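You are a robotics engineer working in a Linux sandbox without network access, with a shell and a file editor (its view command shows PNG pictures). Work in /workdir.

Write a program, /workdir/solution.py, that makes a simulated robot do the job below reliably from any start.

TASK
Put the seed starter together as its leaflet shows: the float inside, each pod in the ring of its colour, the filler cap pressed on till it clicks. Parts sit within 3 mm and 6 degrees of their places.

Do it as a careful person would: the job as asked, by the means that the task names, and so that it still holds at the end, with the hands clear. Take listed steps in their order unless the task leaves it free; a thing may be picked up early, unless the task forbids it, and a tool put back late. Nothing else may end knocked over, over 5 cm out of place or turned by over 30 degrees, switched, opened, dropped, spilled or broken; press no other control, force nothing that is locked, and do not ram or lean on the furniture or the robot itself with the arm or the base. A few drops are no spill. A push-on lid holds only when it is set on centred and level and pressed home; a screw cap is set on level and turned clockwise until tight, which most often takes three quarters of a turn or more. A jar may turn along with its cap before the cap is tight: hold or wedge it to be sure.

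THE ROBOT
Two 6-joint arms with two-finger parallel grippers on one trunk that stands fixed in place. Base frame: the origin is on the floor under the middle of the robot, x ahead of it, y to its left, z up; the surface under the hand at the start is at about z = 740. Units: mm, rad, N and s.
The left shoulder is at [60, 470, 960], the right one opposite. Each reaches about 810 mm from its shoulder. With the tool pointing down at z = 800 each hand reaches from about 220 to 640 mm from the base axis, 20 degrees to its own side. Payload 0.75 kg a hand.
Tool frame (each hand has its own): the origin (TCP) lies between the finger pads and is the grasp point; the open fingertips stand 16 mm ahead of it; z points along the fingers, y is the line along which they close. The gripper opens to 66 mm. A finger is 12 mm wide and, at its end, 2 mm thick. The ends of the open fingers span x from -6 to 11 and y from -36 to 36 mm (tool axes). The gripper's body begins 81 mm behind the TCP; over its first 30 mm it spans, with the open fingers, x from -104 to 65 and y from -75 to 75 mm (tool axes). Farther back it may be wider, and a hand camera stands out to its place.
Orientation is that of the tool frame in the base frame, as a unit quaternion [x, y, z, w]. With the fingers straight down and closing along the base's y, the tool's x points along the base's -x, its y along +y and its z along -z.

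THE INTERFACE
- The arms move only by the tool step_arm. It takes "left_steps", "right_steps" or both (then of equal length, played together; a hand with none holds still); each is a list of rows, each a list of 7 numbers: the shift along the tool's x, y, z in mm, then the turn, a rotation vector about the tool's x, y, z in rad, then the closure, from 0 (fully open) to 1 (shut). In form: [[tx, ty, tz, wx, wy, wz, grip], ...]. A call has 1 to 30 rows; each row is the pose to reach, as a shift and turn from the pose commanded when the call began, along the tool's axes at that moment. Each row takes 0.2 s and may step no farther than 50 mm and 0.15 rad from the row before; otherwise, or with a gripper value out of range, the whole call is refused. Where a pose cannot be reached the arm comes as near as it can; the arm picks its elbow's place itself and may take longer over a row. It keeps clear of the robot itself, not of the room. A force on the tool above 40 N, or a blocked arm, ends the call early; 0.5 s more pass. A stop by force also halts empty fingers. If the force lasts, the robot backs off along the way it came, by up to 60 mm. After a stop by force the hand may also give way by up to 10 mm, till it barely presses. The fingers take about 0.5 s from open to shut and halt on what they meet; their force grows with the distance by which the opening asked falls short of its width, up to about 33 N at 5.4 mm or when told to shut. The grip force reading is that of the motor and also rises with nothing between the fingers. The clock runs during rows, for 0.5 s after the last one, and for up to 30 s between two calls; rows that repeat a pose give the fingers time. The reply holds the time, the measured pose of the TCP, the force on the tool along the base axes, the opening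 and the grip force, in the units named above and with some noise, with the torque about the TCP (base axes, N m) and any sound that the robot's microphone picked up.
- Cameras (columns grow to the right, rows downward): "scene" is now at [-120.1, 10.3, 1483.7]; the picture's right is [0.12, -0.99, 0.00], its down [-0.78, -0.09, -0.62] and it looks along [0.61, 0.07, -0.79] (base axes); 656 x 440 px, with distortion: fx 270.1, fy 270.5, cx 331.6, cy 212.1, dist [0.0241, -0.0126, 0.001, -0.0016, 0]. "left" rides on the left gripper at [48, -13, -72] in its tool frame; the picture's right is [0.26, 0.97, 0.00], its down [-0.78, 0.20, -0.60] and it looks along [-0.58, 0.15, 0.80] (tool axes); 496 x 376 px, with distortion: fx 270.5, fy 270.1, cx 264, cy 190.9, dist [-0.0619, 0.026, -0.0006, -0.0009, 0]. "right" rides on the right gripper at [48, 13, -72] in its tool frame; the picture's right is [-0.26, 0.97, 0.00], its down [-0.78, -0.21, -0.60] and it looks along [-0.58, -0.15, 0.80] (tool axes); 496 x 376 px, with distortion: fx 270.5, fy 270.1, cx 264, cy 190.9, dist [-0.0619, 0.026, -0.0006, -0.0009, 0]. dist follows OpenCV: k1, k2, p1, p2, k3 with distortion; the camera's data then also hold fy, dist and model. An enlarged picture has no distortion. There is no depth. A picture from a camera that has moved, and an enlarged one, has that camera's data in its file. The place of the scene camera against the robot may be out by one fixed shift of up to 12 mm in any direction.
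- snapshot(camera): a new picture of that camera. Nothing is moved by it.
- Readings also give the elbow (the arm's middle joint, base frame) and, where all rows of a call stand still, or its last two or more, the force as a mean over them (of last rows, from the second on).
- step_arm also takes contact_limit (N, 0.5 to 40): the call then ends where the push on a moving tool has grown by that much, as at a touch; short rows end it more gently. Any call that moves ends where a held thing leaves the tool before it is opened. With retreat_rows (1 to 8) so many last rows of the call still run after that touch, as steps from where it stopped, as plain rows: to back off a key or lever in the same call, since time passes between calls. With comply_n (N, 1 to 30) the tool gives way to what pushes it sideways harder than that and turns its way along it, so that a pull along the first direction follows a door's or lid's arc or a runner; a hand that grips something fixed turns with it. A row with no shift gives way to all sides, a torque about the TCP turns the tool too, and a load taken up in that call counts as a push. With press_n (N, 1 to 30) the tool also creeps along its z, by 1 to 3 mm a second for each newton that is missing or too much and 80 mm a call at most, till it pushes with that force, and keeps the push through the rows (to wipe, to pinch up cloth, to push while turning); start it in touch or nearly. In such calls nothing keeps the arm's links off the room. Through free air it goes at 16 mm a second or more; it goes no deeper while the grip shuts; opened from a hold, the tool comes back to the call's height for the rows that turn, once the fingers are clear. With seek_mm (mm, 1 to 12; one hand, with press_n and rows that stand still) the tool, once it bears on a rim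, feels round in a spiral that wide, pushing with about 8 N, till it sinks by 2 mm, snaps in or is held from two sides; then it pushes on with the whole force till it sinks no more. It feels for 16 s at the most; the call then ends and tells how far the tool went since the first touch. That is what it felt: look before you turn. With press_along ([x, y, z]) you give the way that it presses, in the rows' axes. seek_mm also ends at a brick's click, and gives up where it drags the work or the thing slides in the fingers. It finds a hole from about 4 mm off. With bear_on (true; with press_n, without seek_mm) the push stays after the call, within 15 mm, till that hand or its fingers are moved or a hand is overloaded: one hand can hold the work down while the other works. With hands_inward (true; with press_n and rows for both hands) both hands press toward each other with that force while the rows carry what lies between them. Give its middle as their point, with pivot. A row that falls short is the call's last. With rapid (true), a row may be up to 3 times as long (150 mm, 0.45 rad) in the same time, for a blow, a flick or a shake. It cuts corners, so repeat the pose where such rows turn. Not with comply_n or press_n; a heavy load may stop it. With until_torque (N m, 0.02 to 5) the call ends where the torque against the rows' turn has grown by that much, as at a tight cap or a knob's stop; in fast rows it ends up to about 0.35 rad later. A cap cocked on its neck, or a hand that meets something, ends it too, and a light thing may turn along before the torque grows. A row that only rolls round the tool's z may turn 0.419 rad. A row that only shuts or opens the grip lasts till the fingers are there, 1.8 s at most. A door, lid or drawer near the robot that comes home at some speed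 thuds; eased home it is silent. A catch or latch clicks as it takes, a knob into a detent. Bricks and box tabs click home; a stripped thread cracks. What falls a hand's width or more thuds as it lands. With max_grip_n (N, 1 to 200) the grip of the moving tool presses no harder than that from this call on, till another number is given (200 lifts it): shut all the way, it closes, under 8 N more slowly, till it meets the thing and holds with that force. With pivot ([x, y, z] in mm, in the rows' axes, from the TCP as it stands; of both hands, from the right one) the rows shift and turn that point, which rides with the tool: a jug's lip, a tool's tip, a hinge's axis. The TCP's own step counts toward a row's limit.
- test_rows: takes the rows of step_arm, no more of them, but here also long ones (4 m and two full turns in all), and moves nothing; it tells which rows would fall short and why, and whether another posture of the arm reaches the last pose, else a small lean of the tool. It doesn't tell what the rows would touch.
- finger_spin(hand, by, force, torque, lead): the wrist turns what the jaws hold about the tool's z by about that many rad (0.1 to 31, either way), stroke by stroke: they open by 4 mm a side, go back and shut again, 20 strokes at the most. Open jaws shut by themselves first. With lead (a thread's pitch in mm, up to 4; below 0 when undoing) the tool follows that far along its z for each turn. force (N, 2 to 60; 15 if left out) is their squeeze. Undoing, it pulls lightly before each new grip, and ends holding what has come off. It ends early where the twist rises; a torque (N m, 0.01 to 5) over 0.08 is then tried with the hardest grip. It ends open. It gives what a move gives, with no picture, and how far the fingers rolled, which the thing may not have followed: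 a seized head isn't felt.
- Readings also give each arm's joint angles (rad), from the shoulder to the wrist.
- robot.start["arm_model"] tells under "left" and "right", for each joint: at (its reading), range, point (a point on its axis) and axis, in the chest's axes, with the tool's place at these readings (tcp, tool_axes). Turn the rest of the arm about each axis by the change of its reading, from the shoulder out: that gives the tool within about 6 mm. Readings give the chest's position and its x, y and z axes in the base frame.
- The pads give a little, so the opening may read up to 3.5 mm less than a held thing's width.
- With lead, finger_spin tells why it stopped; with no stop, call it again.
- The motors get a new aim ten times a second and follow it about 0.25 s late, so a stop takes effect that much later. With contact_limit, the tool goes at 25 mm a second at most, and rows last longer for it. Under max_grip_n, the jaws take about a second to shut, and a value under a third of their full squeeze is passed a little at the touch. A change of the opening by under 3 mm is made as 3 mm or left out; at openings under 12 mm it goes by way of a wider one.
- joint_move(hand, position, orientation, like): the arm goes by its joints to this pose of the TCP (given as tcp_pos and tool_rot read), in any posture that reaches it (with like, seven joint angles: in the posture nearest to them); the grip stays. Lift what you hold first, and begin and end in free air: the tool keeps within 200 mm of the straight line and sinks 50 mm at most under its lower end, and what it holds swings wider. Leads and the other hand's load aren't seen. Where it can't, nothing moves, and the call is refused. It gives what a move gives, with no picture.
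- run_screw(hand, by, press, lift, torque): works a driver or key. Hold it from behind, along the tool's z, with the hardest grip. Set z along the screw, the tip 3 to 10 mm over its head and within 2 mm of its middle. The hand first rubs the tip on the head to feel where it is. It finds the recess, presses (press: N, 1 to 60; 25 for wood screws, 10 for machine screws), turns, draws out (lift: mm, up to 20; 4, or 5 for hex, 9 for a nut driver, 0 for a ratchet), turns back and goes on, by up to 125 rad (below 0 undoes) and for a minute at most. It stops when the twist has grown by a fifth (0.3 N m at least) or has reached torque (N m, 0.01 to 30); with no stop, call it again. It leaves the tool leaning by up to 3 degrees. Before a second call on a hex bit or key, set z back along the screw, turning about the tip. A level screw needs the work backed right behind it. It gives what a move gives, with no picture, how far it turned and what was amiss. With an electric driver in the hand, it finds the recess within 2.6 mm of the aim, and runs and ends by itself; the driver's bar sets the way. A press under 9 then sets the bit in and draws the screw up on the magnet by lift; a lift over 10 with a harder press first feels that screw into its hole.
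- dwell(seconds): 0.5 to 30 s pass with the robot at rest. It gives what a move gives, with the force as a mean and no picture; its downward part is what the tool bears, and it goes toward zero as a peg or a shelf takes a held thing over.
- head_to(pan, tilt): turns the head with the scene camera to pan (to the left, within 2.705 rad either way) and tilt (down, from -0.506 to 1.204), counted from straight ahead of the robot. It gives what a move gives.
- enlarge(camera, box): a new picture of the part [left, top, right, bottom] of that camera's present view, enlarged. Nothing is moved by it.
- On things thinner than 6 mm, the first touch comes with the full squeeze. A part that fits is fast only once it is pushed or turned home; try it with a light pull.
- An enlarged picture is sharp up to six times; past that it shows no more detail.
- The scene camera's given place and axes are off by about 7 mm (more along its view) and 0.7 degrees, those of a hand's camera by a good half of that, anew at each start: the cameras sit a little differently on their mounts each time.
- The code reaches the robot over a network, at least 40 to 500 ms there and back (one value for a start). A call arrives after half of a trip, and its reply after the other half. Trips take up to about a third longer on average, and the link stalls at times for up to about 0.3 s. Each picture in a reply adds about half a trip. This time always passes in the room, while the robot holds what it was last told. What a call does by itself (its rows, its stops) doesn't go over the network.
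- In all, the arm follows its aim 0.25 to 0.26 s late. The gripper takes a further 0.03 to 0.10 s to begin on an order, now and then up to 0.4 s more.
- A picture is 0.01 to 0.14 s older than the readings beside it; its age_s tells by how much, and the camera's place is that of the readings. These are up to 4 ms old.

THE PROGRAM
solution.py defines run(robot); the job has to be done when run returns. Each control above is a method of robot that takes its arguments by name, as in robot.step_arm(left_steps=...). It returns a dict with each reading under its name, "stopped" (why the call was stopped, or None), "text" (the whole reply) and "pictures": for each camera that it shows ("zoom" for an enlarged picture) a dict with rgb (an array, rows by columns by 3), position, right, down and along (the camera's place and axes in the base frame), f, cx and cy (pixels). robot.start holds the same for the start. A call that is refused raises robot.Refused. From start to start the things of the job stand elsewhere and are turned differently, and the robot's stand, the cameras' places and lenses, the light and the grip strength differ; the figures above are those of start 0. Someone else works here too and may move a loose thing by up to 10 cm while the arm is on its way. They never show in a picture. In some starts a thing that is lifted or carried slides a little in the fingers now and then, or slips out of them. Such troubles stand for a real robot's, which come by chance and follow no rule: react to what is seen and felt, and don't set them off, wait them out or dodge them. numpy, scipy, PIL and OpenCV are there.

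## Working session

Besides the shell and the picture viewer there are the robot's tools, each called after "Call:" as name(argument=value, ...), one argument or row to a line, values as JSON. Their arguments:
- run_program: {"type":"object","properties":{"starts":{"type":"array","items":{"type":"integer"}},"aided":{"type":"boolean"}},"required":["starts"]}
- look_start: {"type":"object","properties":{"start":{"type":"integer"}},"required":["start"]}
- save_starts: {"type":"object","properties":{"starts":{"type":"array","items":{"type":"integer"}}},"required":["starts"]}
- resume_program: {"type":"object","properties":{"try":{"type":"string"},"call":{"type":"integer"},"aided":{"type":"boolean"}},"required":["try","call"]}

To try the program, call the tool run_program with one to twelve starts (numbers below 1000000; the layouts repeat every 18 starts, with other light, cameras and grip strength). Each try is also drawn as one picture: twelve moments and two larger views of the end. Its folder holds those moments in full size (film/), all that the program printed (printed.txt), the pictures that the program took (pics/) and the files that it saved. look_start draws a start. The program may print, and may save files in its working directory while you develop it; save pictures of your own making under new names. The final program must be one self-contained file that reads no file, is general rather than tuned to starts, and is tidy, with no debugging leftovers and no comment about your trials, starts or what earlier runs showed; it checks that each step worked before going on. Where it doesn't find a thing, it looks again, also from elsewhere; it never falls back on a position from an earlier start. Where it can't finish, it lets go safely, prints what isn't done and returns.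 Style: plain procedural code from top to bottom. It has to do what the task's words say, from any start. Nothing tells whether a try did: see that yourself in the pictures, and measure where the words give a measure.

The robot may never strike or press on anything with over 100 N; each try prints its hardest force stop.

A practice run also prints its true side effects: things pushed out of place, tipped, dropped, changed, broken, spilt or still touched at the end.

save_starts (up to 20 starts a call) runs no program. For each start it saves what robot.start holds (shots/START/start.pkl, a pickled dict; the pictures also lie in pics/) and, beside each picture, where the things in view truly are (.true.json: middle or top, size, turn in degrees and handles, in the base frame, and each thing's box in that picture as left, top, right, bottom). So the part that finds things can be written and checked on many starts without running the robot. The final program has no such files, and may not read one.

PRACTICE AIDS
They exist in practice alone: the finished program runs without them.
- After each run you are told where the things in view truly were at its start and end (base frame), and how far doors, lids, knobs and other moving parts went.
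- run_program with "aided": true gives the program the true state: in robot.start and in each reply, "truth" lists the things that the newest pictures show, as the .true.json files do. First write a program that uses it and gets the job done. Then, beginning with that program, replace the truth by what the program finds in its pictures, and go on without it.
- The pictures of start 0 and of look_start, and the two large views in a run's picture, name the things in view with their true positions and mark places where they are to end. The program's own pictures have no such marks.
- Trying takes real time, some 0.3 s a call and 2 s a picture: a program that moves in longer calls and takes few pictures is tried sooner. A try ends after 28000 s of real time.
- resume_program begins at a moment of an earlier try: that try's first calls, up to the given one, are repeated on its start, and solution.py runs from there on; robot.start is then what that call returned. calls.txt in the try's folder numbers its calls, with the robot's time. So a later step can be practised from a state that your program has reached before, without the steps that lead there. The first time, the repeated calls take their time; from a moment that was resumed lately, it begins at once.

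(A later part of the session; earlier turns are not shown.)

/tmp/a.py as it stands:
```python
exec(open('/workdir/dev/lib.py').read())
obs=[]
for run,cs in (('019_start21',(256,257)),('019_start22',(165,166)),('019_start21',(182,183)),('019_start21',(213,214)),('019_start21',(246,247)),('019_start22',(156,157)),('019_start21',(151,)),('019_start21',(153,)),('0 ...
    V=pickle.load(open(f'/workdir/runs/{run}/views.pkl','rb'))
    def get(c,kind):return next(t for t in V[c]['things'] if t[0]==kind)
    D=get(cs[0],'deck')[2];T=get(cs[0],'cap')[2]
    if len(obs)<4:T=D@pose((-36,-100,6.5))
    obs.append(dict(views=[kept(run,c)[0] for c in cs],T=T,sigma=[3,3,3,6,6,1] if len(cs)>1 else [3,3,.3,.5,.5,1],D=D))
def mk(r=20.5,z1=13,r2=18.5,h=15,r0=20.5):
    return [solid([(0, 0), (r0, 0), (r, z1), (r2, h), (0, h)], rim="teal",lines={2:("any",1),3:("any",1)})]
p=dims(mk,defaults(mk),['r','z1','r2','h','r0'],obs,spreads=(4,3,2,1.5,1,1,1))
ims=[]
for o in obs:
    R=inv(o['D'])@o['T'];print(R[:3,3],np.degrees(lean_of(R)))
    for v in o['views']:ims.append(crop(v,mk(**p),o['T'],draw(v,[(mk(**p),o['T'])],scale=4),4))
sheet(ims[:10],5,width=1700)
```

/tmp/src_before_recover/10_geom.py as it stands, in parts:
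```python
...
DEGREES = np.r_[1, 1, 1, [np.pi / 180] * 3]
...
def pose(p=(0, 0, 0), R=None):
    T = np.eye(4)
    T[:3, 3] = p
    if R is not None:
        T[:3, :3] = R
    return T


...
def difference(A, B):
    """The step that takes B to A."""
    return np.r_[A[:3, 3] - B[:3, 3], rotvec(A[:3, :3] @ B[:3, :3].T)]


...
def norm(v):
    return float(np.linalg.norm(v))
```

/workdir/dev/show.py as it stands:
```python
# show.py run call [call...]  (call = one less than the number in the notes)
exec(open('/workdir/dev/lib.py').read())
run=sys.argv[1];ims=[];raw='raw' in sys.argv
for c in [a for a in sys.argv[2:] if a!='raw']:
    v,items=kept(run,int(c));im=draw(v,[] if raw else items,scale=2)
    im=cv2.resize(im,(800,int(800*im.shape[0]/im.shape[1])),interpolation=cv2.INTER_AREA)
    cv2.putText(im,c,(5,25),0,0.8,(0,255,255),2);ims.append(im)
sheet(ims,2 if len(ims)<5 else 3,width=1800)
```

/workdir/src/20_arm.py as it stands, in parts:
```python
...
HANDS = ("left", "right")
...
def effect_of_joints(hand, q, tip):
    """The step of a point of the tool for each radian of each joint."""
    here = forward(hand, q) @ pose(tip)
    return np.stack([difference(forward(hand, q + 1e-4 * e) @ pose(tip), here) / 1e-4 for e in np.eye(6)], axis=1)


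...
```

View /workdir/pics/a.png

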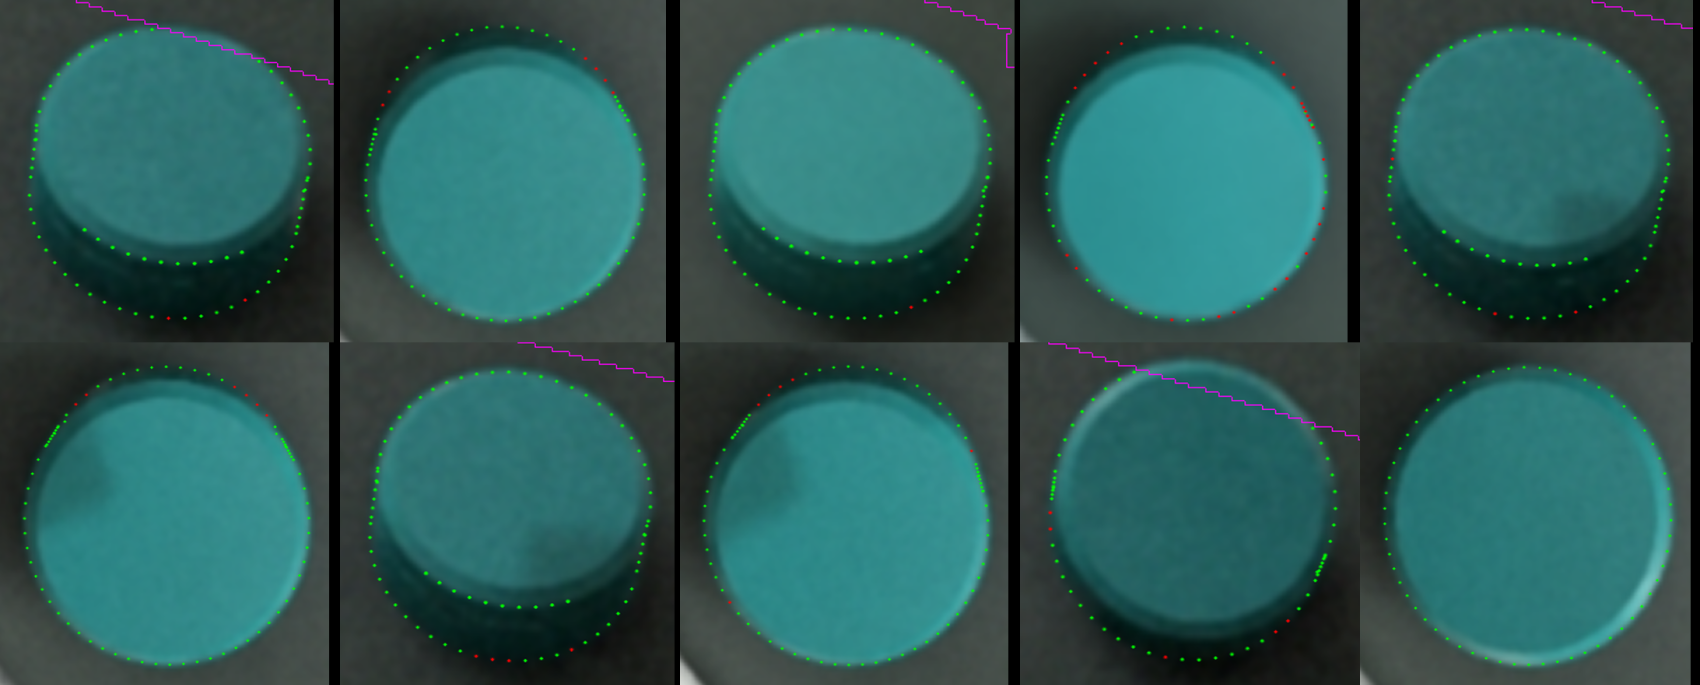

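```bash
cd /workdir; sed -i 's/def mk(r=20.5,z1=13,r2=18.5,h=15,r0=20.5)/def mk(r=20.05,z1=15.2,r2=18,h=17,r0=20)/' /tmp/a.py; python3 /tmp/a.py | head -4;  awk '/===== dome/,0' runs/019_start22/notes.txt | grep -v "settle\|slides\|look_at" | cut -c1-230 | head -40
```

```text
1715/1938 r=20.13(0.06) z1=15.25(0.38) r2=18.46(0.08) h=18.65(0.38) r0=20.04(0.11)
[ -35.86 -100.15    6.19] 1.0474135821946031
[ -35.65 -100.21    5.64] 1.0248563432855304
[ -35.55 -100.64    6.77] 0.835764497364679
[364 410s] ===== dome
[364 410s] plan dome [401.8 -330.1 740.1] 4.20 right 30.00
[364 410s] travel right [381.2 -305.1 815.5] height 815.48 spare 0 (177 36)
[366 418s] locate 6 [-9.3 -0.5 1.9 -1.0 -0.9 -0.4] 0.96 140
[372 425s] shut dome 41.60 7.60
[373 426s] travel right [356.1 123.3 901.5] height 919.78 spare 0 (36 25)
[375 433s] assembly [-0.0 0.0 -0.0 0.0 -0.0 -0.0] 0.77 0.77 False
[376 433s] locate 6 [-1.0 -1.8 14.8 2.1 3.9 3.2] 0.56 230
[376 433s] observe [2.4 3.4 -3.1 -0.2 0.1 -0.1] [-0.4 -0.3 -0.2 -0.3 0.5 0.0] [-0.0 -0.0 0.1 0.0 -0.0 -0.0] [-1.1 -1.8 -0.1 0.8 -0.4 0.0] ((0.89 101) (0.00 0) (0.50 46) (0.94 16) (0.53 124) (0.77 1102)) sd [0.5 0.5 0.6 0.8 0.8 2.0
[379 437s] assembly [-0.1 -0.0 -0.0 0.0 -0.0 0.0] 0.78 0.77 False
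[380 437s] observe [-0.3 -0.5 -0.1 1.1 -0.3 0.0] [-1.0 -1.3 0.4 -6.3 5.0 -0.1] [-0.0 -0.0 -0.0 -0.0 -0.0 -0.0] [1.3 1.4 0.2 -0.6 0.5 0.0] ((0.76 69) (0.00 0) (0.49 27) (0.00 0) (0.18 71) (0.78 959)) sd [0.5 0.5 0.8 0.8 0.9 2.1]
[380 437s] lined [2.0 3.4 -2.0 4.5 -4.2 0.4]
[387 444s] assembly [0.1 -0.1 -0.0 0.0 -0.0 -0.0] 0.76 0.77 False
[388 444s] observe [2.8 1.6 -5.8 1.1 0.2 -0.2] [-9.3 -10.0 14.0 -2.8 3.8 -0.2] [-0.0 -0.0 0.1 0.0 -0.0 -0.0] [-0.8 -0.6 0.4 -0.2 -0.2 0.0] ((0.62 49) (0.00 0) (0.52 46) (0.00 0) (0.28 117) (0.76 783)) sd [0.5 0.4 0.4 0.8 0.7 2.0]
[388 444s] lined [7.2 7.7 -6.7 2.1 -2.6 1.6]
[395 451s] assembly [3.4 0.9 -0.0 -0.0 -0.0 -1.7] 0.30 0.47 True
[396 451s] observe [2.1 0.3 -3.5 -1.4 -1.6 -0.5] [4.4 5.1 -3.7 -17.9 10.0 -1.3] [-0.1 0.0 0.1 0.0 0.0 0.0] [0.0 -0.7 -0.1 1.0 0.0 0.0] ((0.53 37) (0.00 0) (0.79 54) (0.00 0) (0.38 150) (0.47 396)) sd [0.9 0.9 0.3 1.2 0.9 1.8]
[396 451s] lined [0.1 -8.6 5.3 20.6 -5.6 3.4]
[399 456s] assembly [-0.8 -1.6 0.0 -0.0 -0.0 0.5] 0.37 0.66 True
[400 456s] locate 6 [10.7 -4.4 2.1 -0.9 -0.7 -3.7] 0.68 449
[400 456s] observe [0.1 0.1 -0.1 -0.1 -0.0 -0.0] [1.4 -1.4 -1.9 -5.7 2.7 -0.1] [-0.0 -0.0 0.0 0.0 -0.0 -0.0] [-0.6 -0.2 -0.1 -0.3 -0.2 -0.0] ((0.75 55) (0.00 0) (0.76 129) (0.00 0) (0.48 217) (0.67 455)) sd [0.9 0.9 0.4 0.9 1.0 1.
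[400 456s] lined [-11.1 2.3 1.1 6.5 -1.9 4.4]
[401 460s] enter (8.64 21.96 3.03) [-1.2 -3.6 19.2]
[402 465s] wiggled (3.72 9.91 1.66) [-3.9 -8.8 7.1]
[407 468s] assembly [-0.1 0.4 -0.0 -0.0 0.0 -0.0] 0.70 0.72 False
[408 468s] observe [4.1 2.4 0.3 -1.0 -0.6 0.3] [1.2 1.8 1.1 2.1 -0.4 0.1] [-0.0 0.1 0.0 0.0 0.0 -0.0] [-1.0 -0.8 -0.9 -0.2 -0.7 -0.0] ((0.84 62) (0.78 15) (0.91 67) (0.00 0) (0.26 110) (0.71 474)) sd [0.5 0.6 0.3 0.5 0.5 2.0]
[408 468s] lined [-6.9 -4.5 -2.0 -2.0 0.2 -1.9]
[413 472s] assembly [-0.5 0.4 -0.0 -0.0 0.0 0.1] 0.68 0.69 False
[414 472s] observe [-0.6 -0.3 -0.1 0.1 0.1 -0.1] [-0.7 -1.3 -0.7 -1.4 -0.0 0.1] [-0.1 0.2 -0.1 -0.0 -0.0 0.0] [-0.2 0.0 -0.1 -0.1 -0.1 -0.0] ((0.89 66) (0.00 0) (1.00 69) (0.00 0) (0.37 157) (0.69 458)) sd [0.8 1.0 0.4 0.8 0.7 1.9
[414 472s] lined [0.4 2.9 1.3 1.0 -0.4 -1.8]
[416 474s] assembly [-0.6 0.8 -0.0 -0.0 0.0 -0.1] 0.70 0.71 False
[417 474s] observe [0.1 -0.7 0.0 -0.1 -0.0 0.1] [-0.4 -0.5 -0.3 -0.5 0.4 0.0] [-0.0 0.3 -0.0 -0.0 -0.0 -0.1] [0.1 0.1 -0.0 -0.2 0.0 -0.0] ((0.90 67) (0.00 0) (0.97 67) (0.00 0) (0.37 152) (0.71 466)) sd [0.8 1.1 0.4 0.8 0.7 1.9]
[417 474s] lined [-0.2 2.5 -0.8 -0.2 -0.3 -2.1]
[421 477s] assembly [-0.5 2.6 -0.0 -0.0 0.0 -0.4] 0.38 0.71 True
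[422 477s] observe [0.2 0.1 -0.3 -0.1 -0.0 0.1] [1.7 2.3 1.4 2.5 -1.2 0.1] [-0.0 0.1 -0.0 -0.0 0.0 0.0] [0.2 0.3 -0.1 -0.2 0.1 -0.0] ((0.85 65) (0.95 7) (0.98 68) (0.50 3) (0.34 140) (0.72 486)) sd [0.6 0.7 0.3 0.5 0.6 2.0]
[422 477s] lined [-2.3 -0.0 -3.3 -4.3 0.7 -2.9]
[423 480s] enter (10.12 13.02 1.81) [-2.2 -9.8 11.5]
[424 484s] wiggled (4.95 9.69 0.80) [-2.5 -10.7 10.7]
[428 487s] assembly [0.6 4.1 0.0 0.0 0.0 -0.7] 0.36 0.74 True
[429 487s] observe [-0.4 0.2 -0.3 -0.2 0.1 -0.1] [-1.4 -2.0 -1.0 -2.2 1.0 -0.1] [-0.0 -0.0 0.0 0.0 -0.0 0.0] [-1.0 0.1 0.1 -0.0 -0.2 0.0] ((0.86 65) (0.00 0) (0.94 64) (0.00 0) (0.36 154) (0.73 452)) sd [0.8 1.0 0.4 0.7 0.7 1.9]
```

View /workdir/runs/019_start22/film.png

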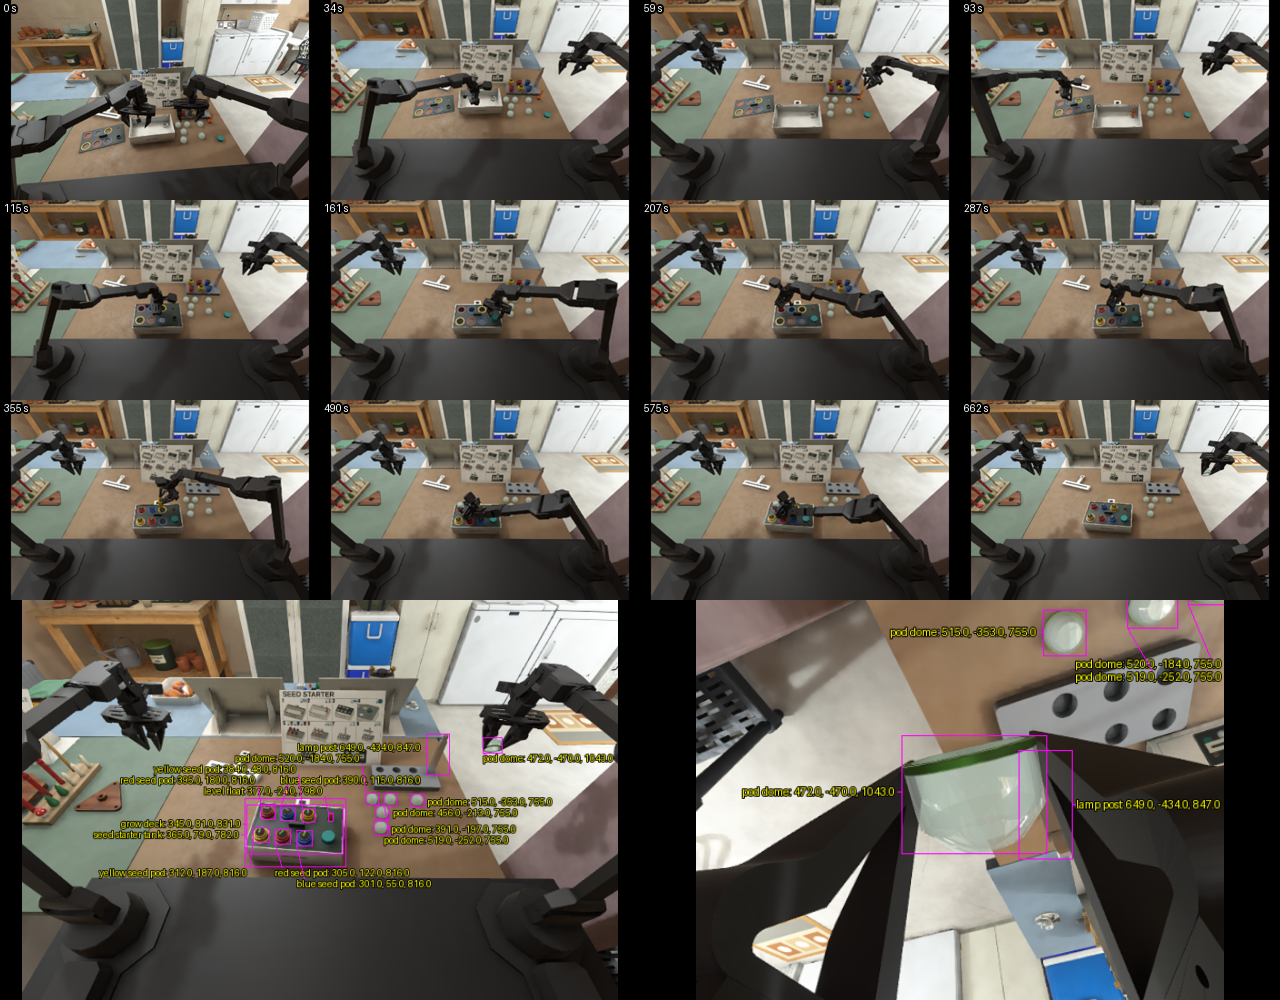

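```bash
cd /workdir; python3 dev/show.py 019_start22 375 379 374 378; grep -h "locate" runs/019_start2*/notes.txt | awk '{print $4,$(NF-1),$NF}' | sort -k2,2n | head -20 | tr '\n' ';'
```

```text
6 0.00 0;6 0.48 195;6 0.56 230;6 0.67 441;6 0.68 449;1 0.72 377;1 0.72 502;6 0.72 181;2 0.74 289;1 0.75 370;1 0.75 603;1 0.76 421;1 0.76 550;2 0.76 225;1 0.77 341;2 0.77 342;2 0.77 510;1 0.78 552;1 0.78 581;1 0.78 679;
```

View /workdir/pics/a.png

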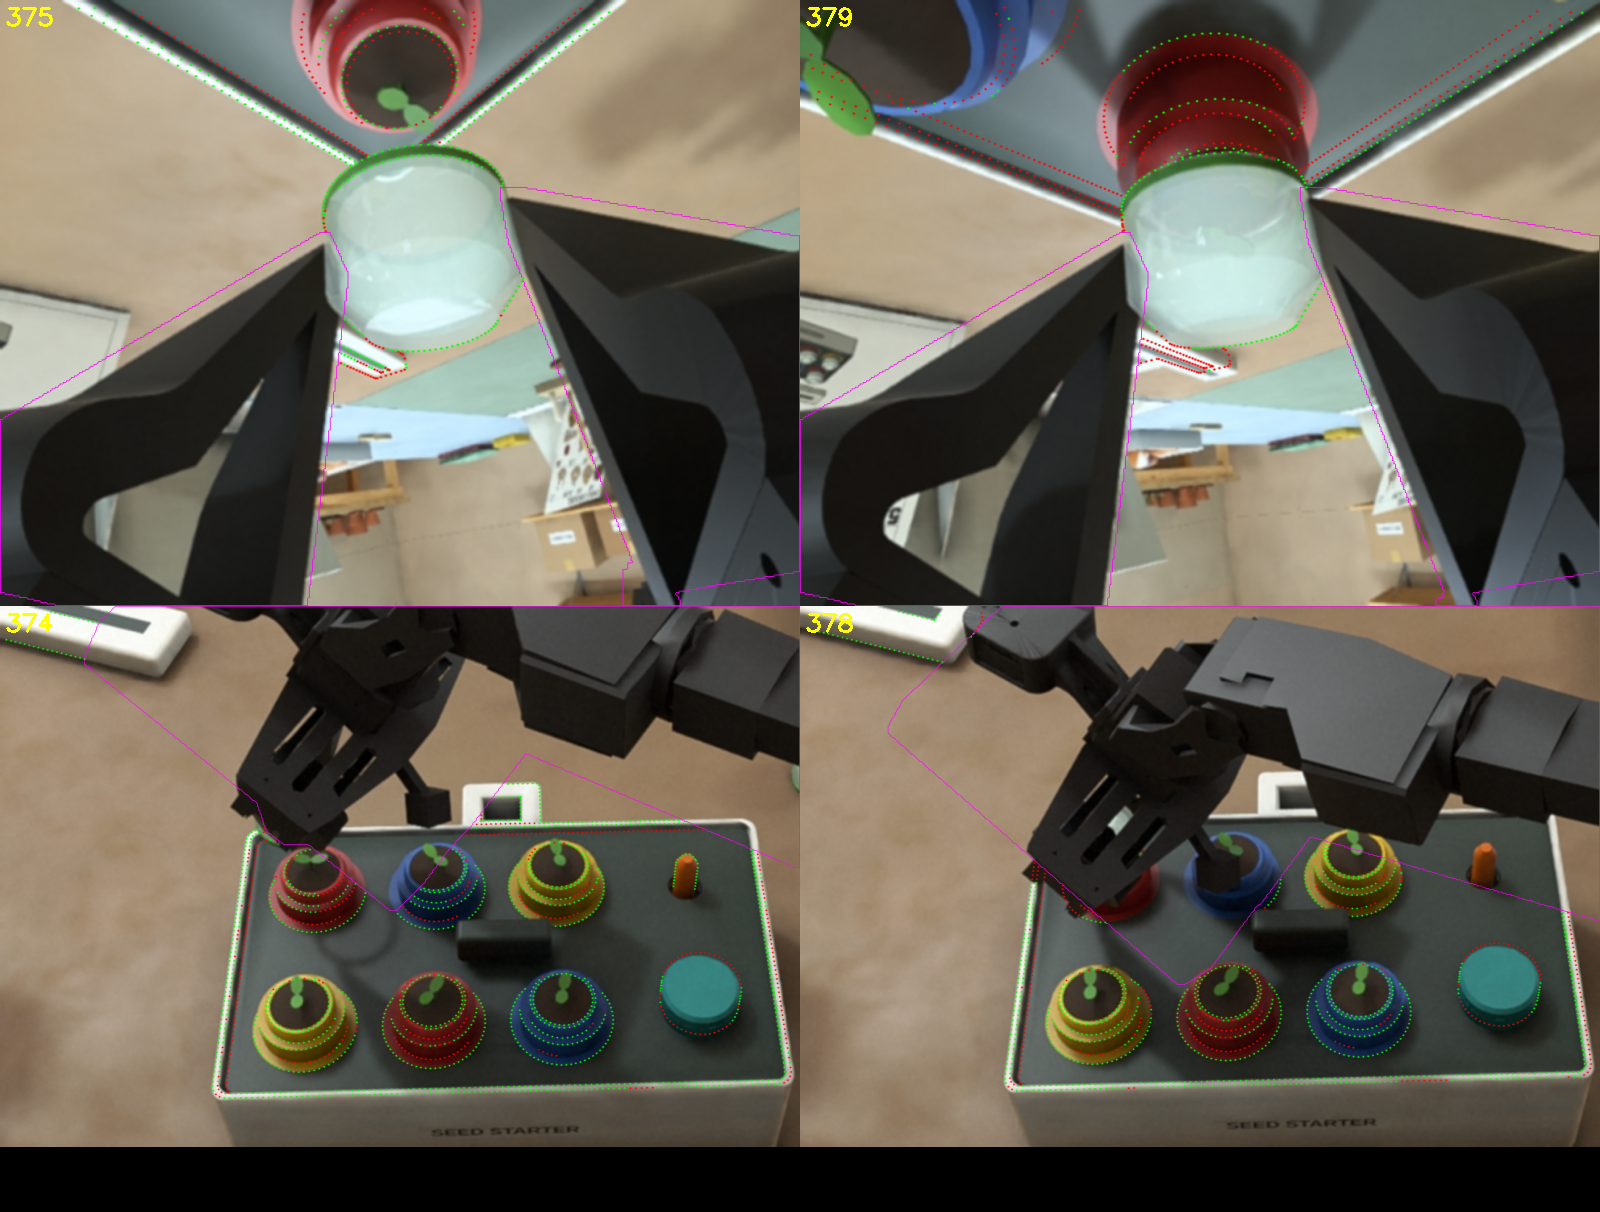

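```bash
cd /workdir; cat > /tmp/a.py <<'EOF'
exec(open('/workdir/dev/lib.py').read())
for run,last in (('019_start21',999),('019_start22',373)):
  V=pickle.load(open(f'/workdir/runs/{run}/views.pkl','rb'))
  for hand in HANDS:
    D=[(c,V[c]['arm'][hand]) for c in sorted(k for k in V if isinstance(k,int)) if V[c]['hand']==hand and c<last]
    rows=[];ys=[]
    for c,a in D:
        T=pose(a['read'][:3,3]+a['shift'],a['read'][:3,:3]@a['twist']);tip=(0,0,20)
        y=difference(T@pose(tip),a['read']@pose(tip));J=effect_of_joints(hand,a['q'],tip)
        R=a['read'][:3,:3];mount=np.kron(np.eye(2),R)
        base=np.eye(6);base[:3,3:]=np.cross(np.eye(3),T[:3,3]-(450,0,800)).T
        rows.append((J,mount,base,J*(J[2]/400),J*(a['q']-[0,.5,1.5,0,1.2,0])));ys.append(y)
    W=1/(np.array([1,1,1,.4,.4,.4])*DEGREES)
    sig=[np.full(6,.03),np.array([3,3,3,1,1,1])*DEGREES,np.array([5,5,5,.5,.5,.5])*DEGREES,np.full(6,.02),np.full(6,.01)]
    print(run,hand,len(D),'raw sd',np.std(ys,0)/DEGREES)
    for use in ([0],[0,1,2],[0,1,2,3],[0,1,2,3,4]):
        A=np.array([np.hstack([r[k] for k in use]) for r in rows]);P=np.diag(1/np.concatenate([sig[k] for k in use])**2);Y=np.array(ys)
        errs=[];errs0=[];errs1=[];errs2=[]
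        for i in range(1,len(D)):
            if norm(D[i][1]['read'][:3,3]-D[i-1][1]['read'][:3,3])<100:continue
            a=(A[:i]*W[:,None]).reshape(-1,A.shape[2]);b=(Y[:i]*W).ravel();x=np.linalg.solve(a.T@a*.3+P,a.T@b*.3)
            errs.append((Y[i]-A[i]@x)/DEGREES)
            p=D[i-1][1];q=D[i][1]
            errs0.append(difference(pose(q['read'][:3,3]+q['shift'],q['read'][:3,:3]@q['twist'])@pose(tip),pose(q['read'][:3,3]+p['shift'],q['read'][:3,:3]@p['twist'])@pose(tip))/DEGREES)
        e=np.array(errs);print(' ',use,'rms',np.sqrt(np.mean(e**2,0)),'late',np.sqrt(np.mean(e[6:]**2,0)) if len(e)>8 else '','max',np.abs(e).max(0))
    e=np.array(errs0);print('  now  rms',np.sqrt(np.mean(e**2,0)),'max',np.abs(e).max(0));print('  x',x.reshape(-1,6)*[1,1,1,57,57,57])
EOF
python3 /tmp/a.py
```

```text
019_start21 left 35 raw sd [1.14 2.59 1.31 1.73 1.65 0.68]
  [0] rms [1.45 5.13 3.36 1.75 1.01 0.5 ] late  max [ 2.36 10.82  5.72  3.71  2.02  0.86]
  [0, 1, 2] rms [4.16 3.03 2.73 1.6  1.48 0.45] late  max [7.45 5.25 3.88 3.54 3.13 0.69]
  [0, 1, 2, 3] rms [4.13 3.49 2.84 1.64 1.45 0.47] late  max [7.64 6.25 3.41 3.64 3.05 0.77]
  [0, 1, 2, 3, 4] rms [4.04 3.01 3.1  1.63 1.6  0.85] late  max [8.21 5.17 5.07 3.61 3.29 1.44]
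  now  rms [1.71 4.47 2.29 2.08 1.86 0.73] max [2.38 6.34 3.56 3.8  3.9  1.23]
  x [[ 0.   -0.01  0.02 -0.54 -1.3   1.52]
 [-2.8   0.97 -2.51 -0.21 -0.56  0.51]
 [-5.25  1.13 -0.6  -0.16  0.    0.33]
 [ 0.   -0.    0.01 -0.    0.09  0.  ]
 [ 0.01  0.    0.   -0.16  0.17  0.23]]
019_start21 right 141 raw sd [1.87 2.28 2.45 0.62 0.92 0.43]
  [0] rms [1.7  2.16 2.57 0.26 0.45 0.47] late [1.69 2.09 2.51 0.26 0.48 0.51] max [7.18 4.76 7.5  0.65 1.15 1.5 ]
  [0, 1, 2] rms [1.83 1.24 1.6  0.23 0.36 0.48] late [1.74 0.83 1.45 0.23 0.36 0.5 ] max [7.46 4.72 5.04 0.86 0.87 1.28]
  [0, 1, 2, 3] rms [1.83 1.24 1.73 0.24 0.36 0.49] late [1.74 0.87 1.51 0.25 0.37 0.51] max [7.37 4.71 5.26 0.86 0.97 1.27]
  [0, 1, 2, 3, 4] rms [1.87 1.17 1.83 0.24 0.35 0.48] late [1.82 0.82 1.62 0.24 0.37 0.49] max [7.6  4.47 5.15 0.85 0.9  1.18]
  now  rms [3.07 3.72 4.68 1.37 1.23 0.7 ] max [8.97 7.62 7.8  3.25 2.55 1.67]
  x [[ 0.   -0.01  0.02 -0.74  0.58  2.04]
 [-1.4   0.1  -1.52 -0.07 -0.15  0.69]
 [ 4.92  3.33 -4.93 -0.36 -0.38  0.22]
 [ 0.    0.01 -0.   -0.35  0.04  0.  ]
 [ 0.    0.01 -0.    0.14 -0.35 -0.02]]
019_start22 left 13 raw sd [3.51 3.71 2.14 0.67 1.52 0.5 ]
  [0] rms [4.17 0.68 1.95 0.49 0.5  0.21] late  max [5.86 0.84 2.16 0.64 0.63 0.27]
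  [0, 1, 2] rms [5.45 3.1  1.9  0.27 0.57 0.18] late  max [7.68 4.05 2.52 0.38 0.68 0.2 ]
  [0, 1, 2, 3] rms [5.61 3.03 1.93 0.25 0.6  0.19] late  max [7.93 3.92 2.67 0.34 0.74 0.21]
  [0, 1, 2, 3, 4] rms [5.87 3.03 1.86 0.25 0.6  0.21] late  max [8.3  4.17 2.58 0.35 0.76 0.23]
  now  rms [5.76 6.76 3.48 0.85 2.59 0.96] max [8.02 9.03 4.87 0.98 3.17 1.25]
  x [[-0.02  0.01  0.01  2.59  1.77  2.85]
 [ 0.79  0.44 -0.8   0.61  0.42  0.96]
 [ 0.28 -2.66  2.7   0.35  0.23  0.07]
 [ 0.   -0.    0.   -0.13  0.09  0.  ]
 [ 0.   -0.    0.   -0.08 -0.13  0.2 ]]
019_start22 right 61 raw sd [4.21 3.28 3.33 0.9  1.63 0.66]
  [0] rms [2.82 3.12 1.5  0.44 0.49 0.54] late [2.82 3.09 1.25 0.38 0.48 0.49] max [6.4  5.45 3.67 0.77 0.89 1.25]
  [0, 1, 2] rms [1.19 0.78 1.54 0.42 0.55 0.37] late [0.77 0.55 1.24 0.28 0.49 0.32] max [2.65 2.09 3.08 1.18 1.33 0.86]
  [0, 1, 2, 3] rms [1.13 0.77 1.73 0.41 0.53 0.39] late [0.78 0.57 1.17 0.27 0.49 0.33] max [2.79 1.92 3.82 1.19 1.34 0.95]
  [0, 1, 2, 3, 4] rms [1.12 0.83 1.65 0.43 0.52 0.51] late [0.81 0.63 1.24 0.27 0.46 0.32] max [2.89 1.94 3.74 1.28 1.35 1.38]
  now  rms [7.37 3.28 4.67 3.02 2.36 0.96] max [12.99  7.16 11.32  5.9   5.11  1.57]
  x [[-0.02 -0.    0.01  3.29  0.77  2.03]
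 [-1.4  -0.27 -1.34 -0.23 -0.25  0.69]
 [-5.77 -2.87 -2.92  0.    0.13 -0.36]
 [ 0.    0.    0.    0.09 -0.14  0.  ]
 [ 0.   -0.   -0.   -0.15  0.01 -0.05]]
```

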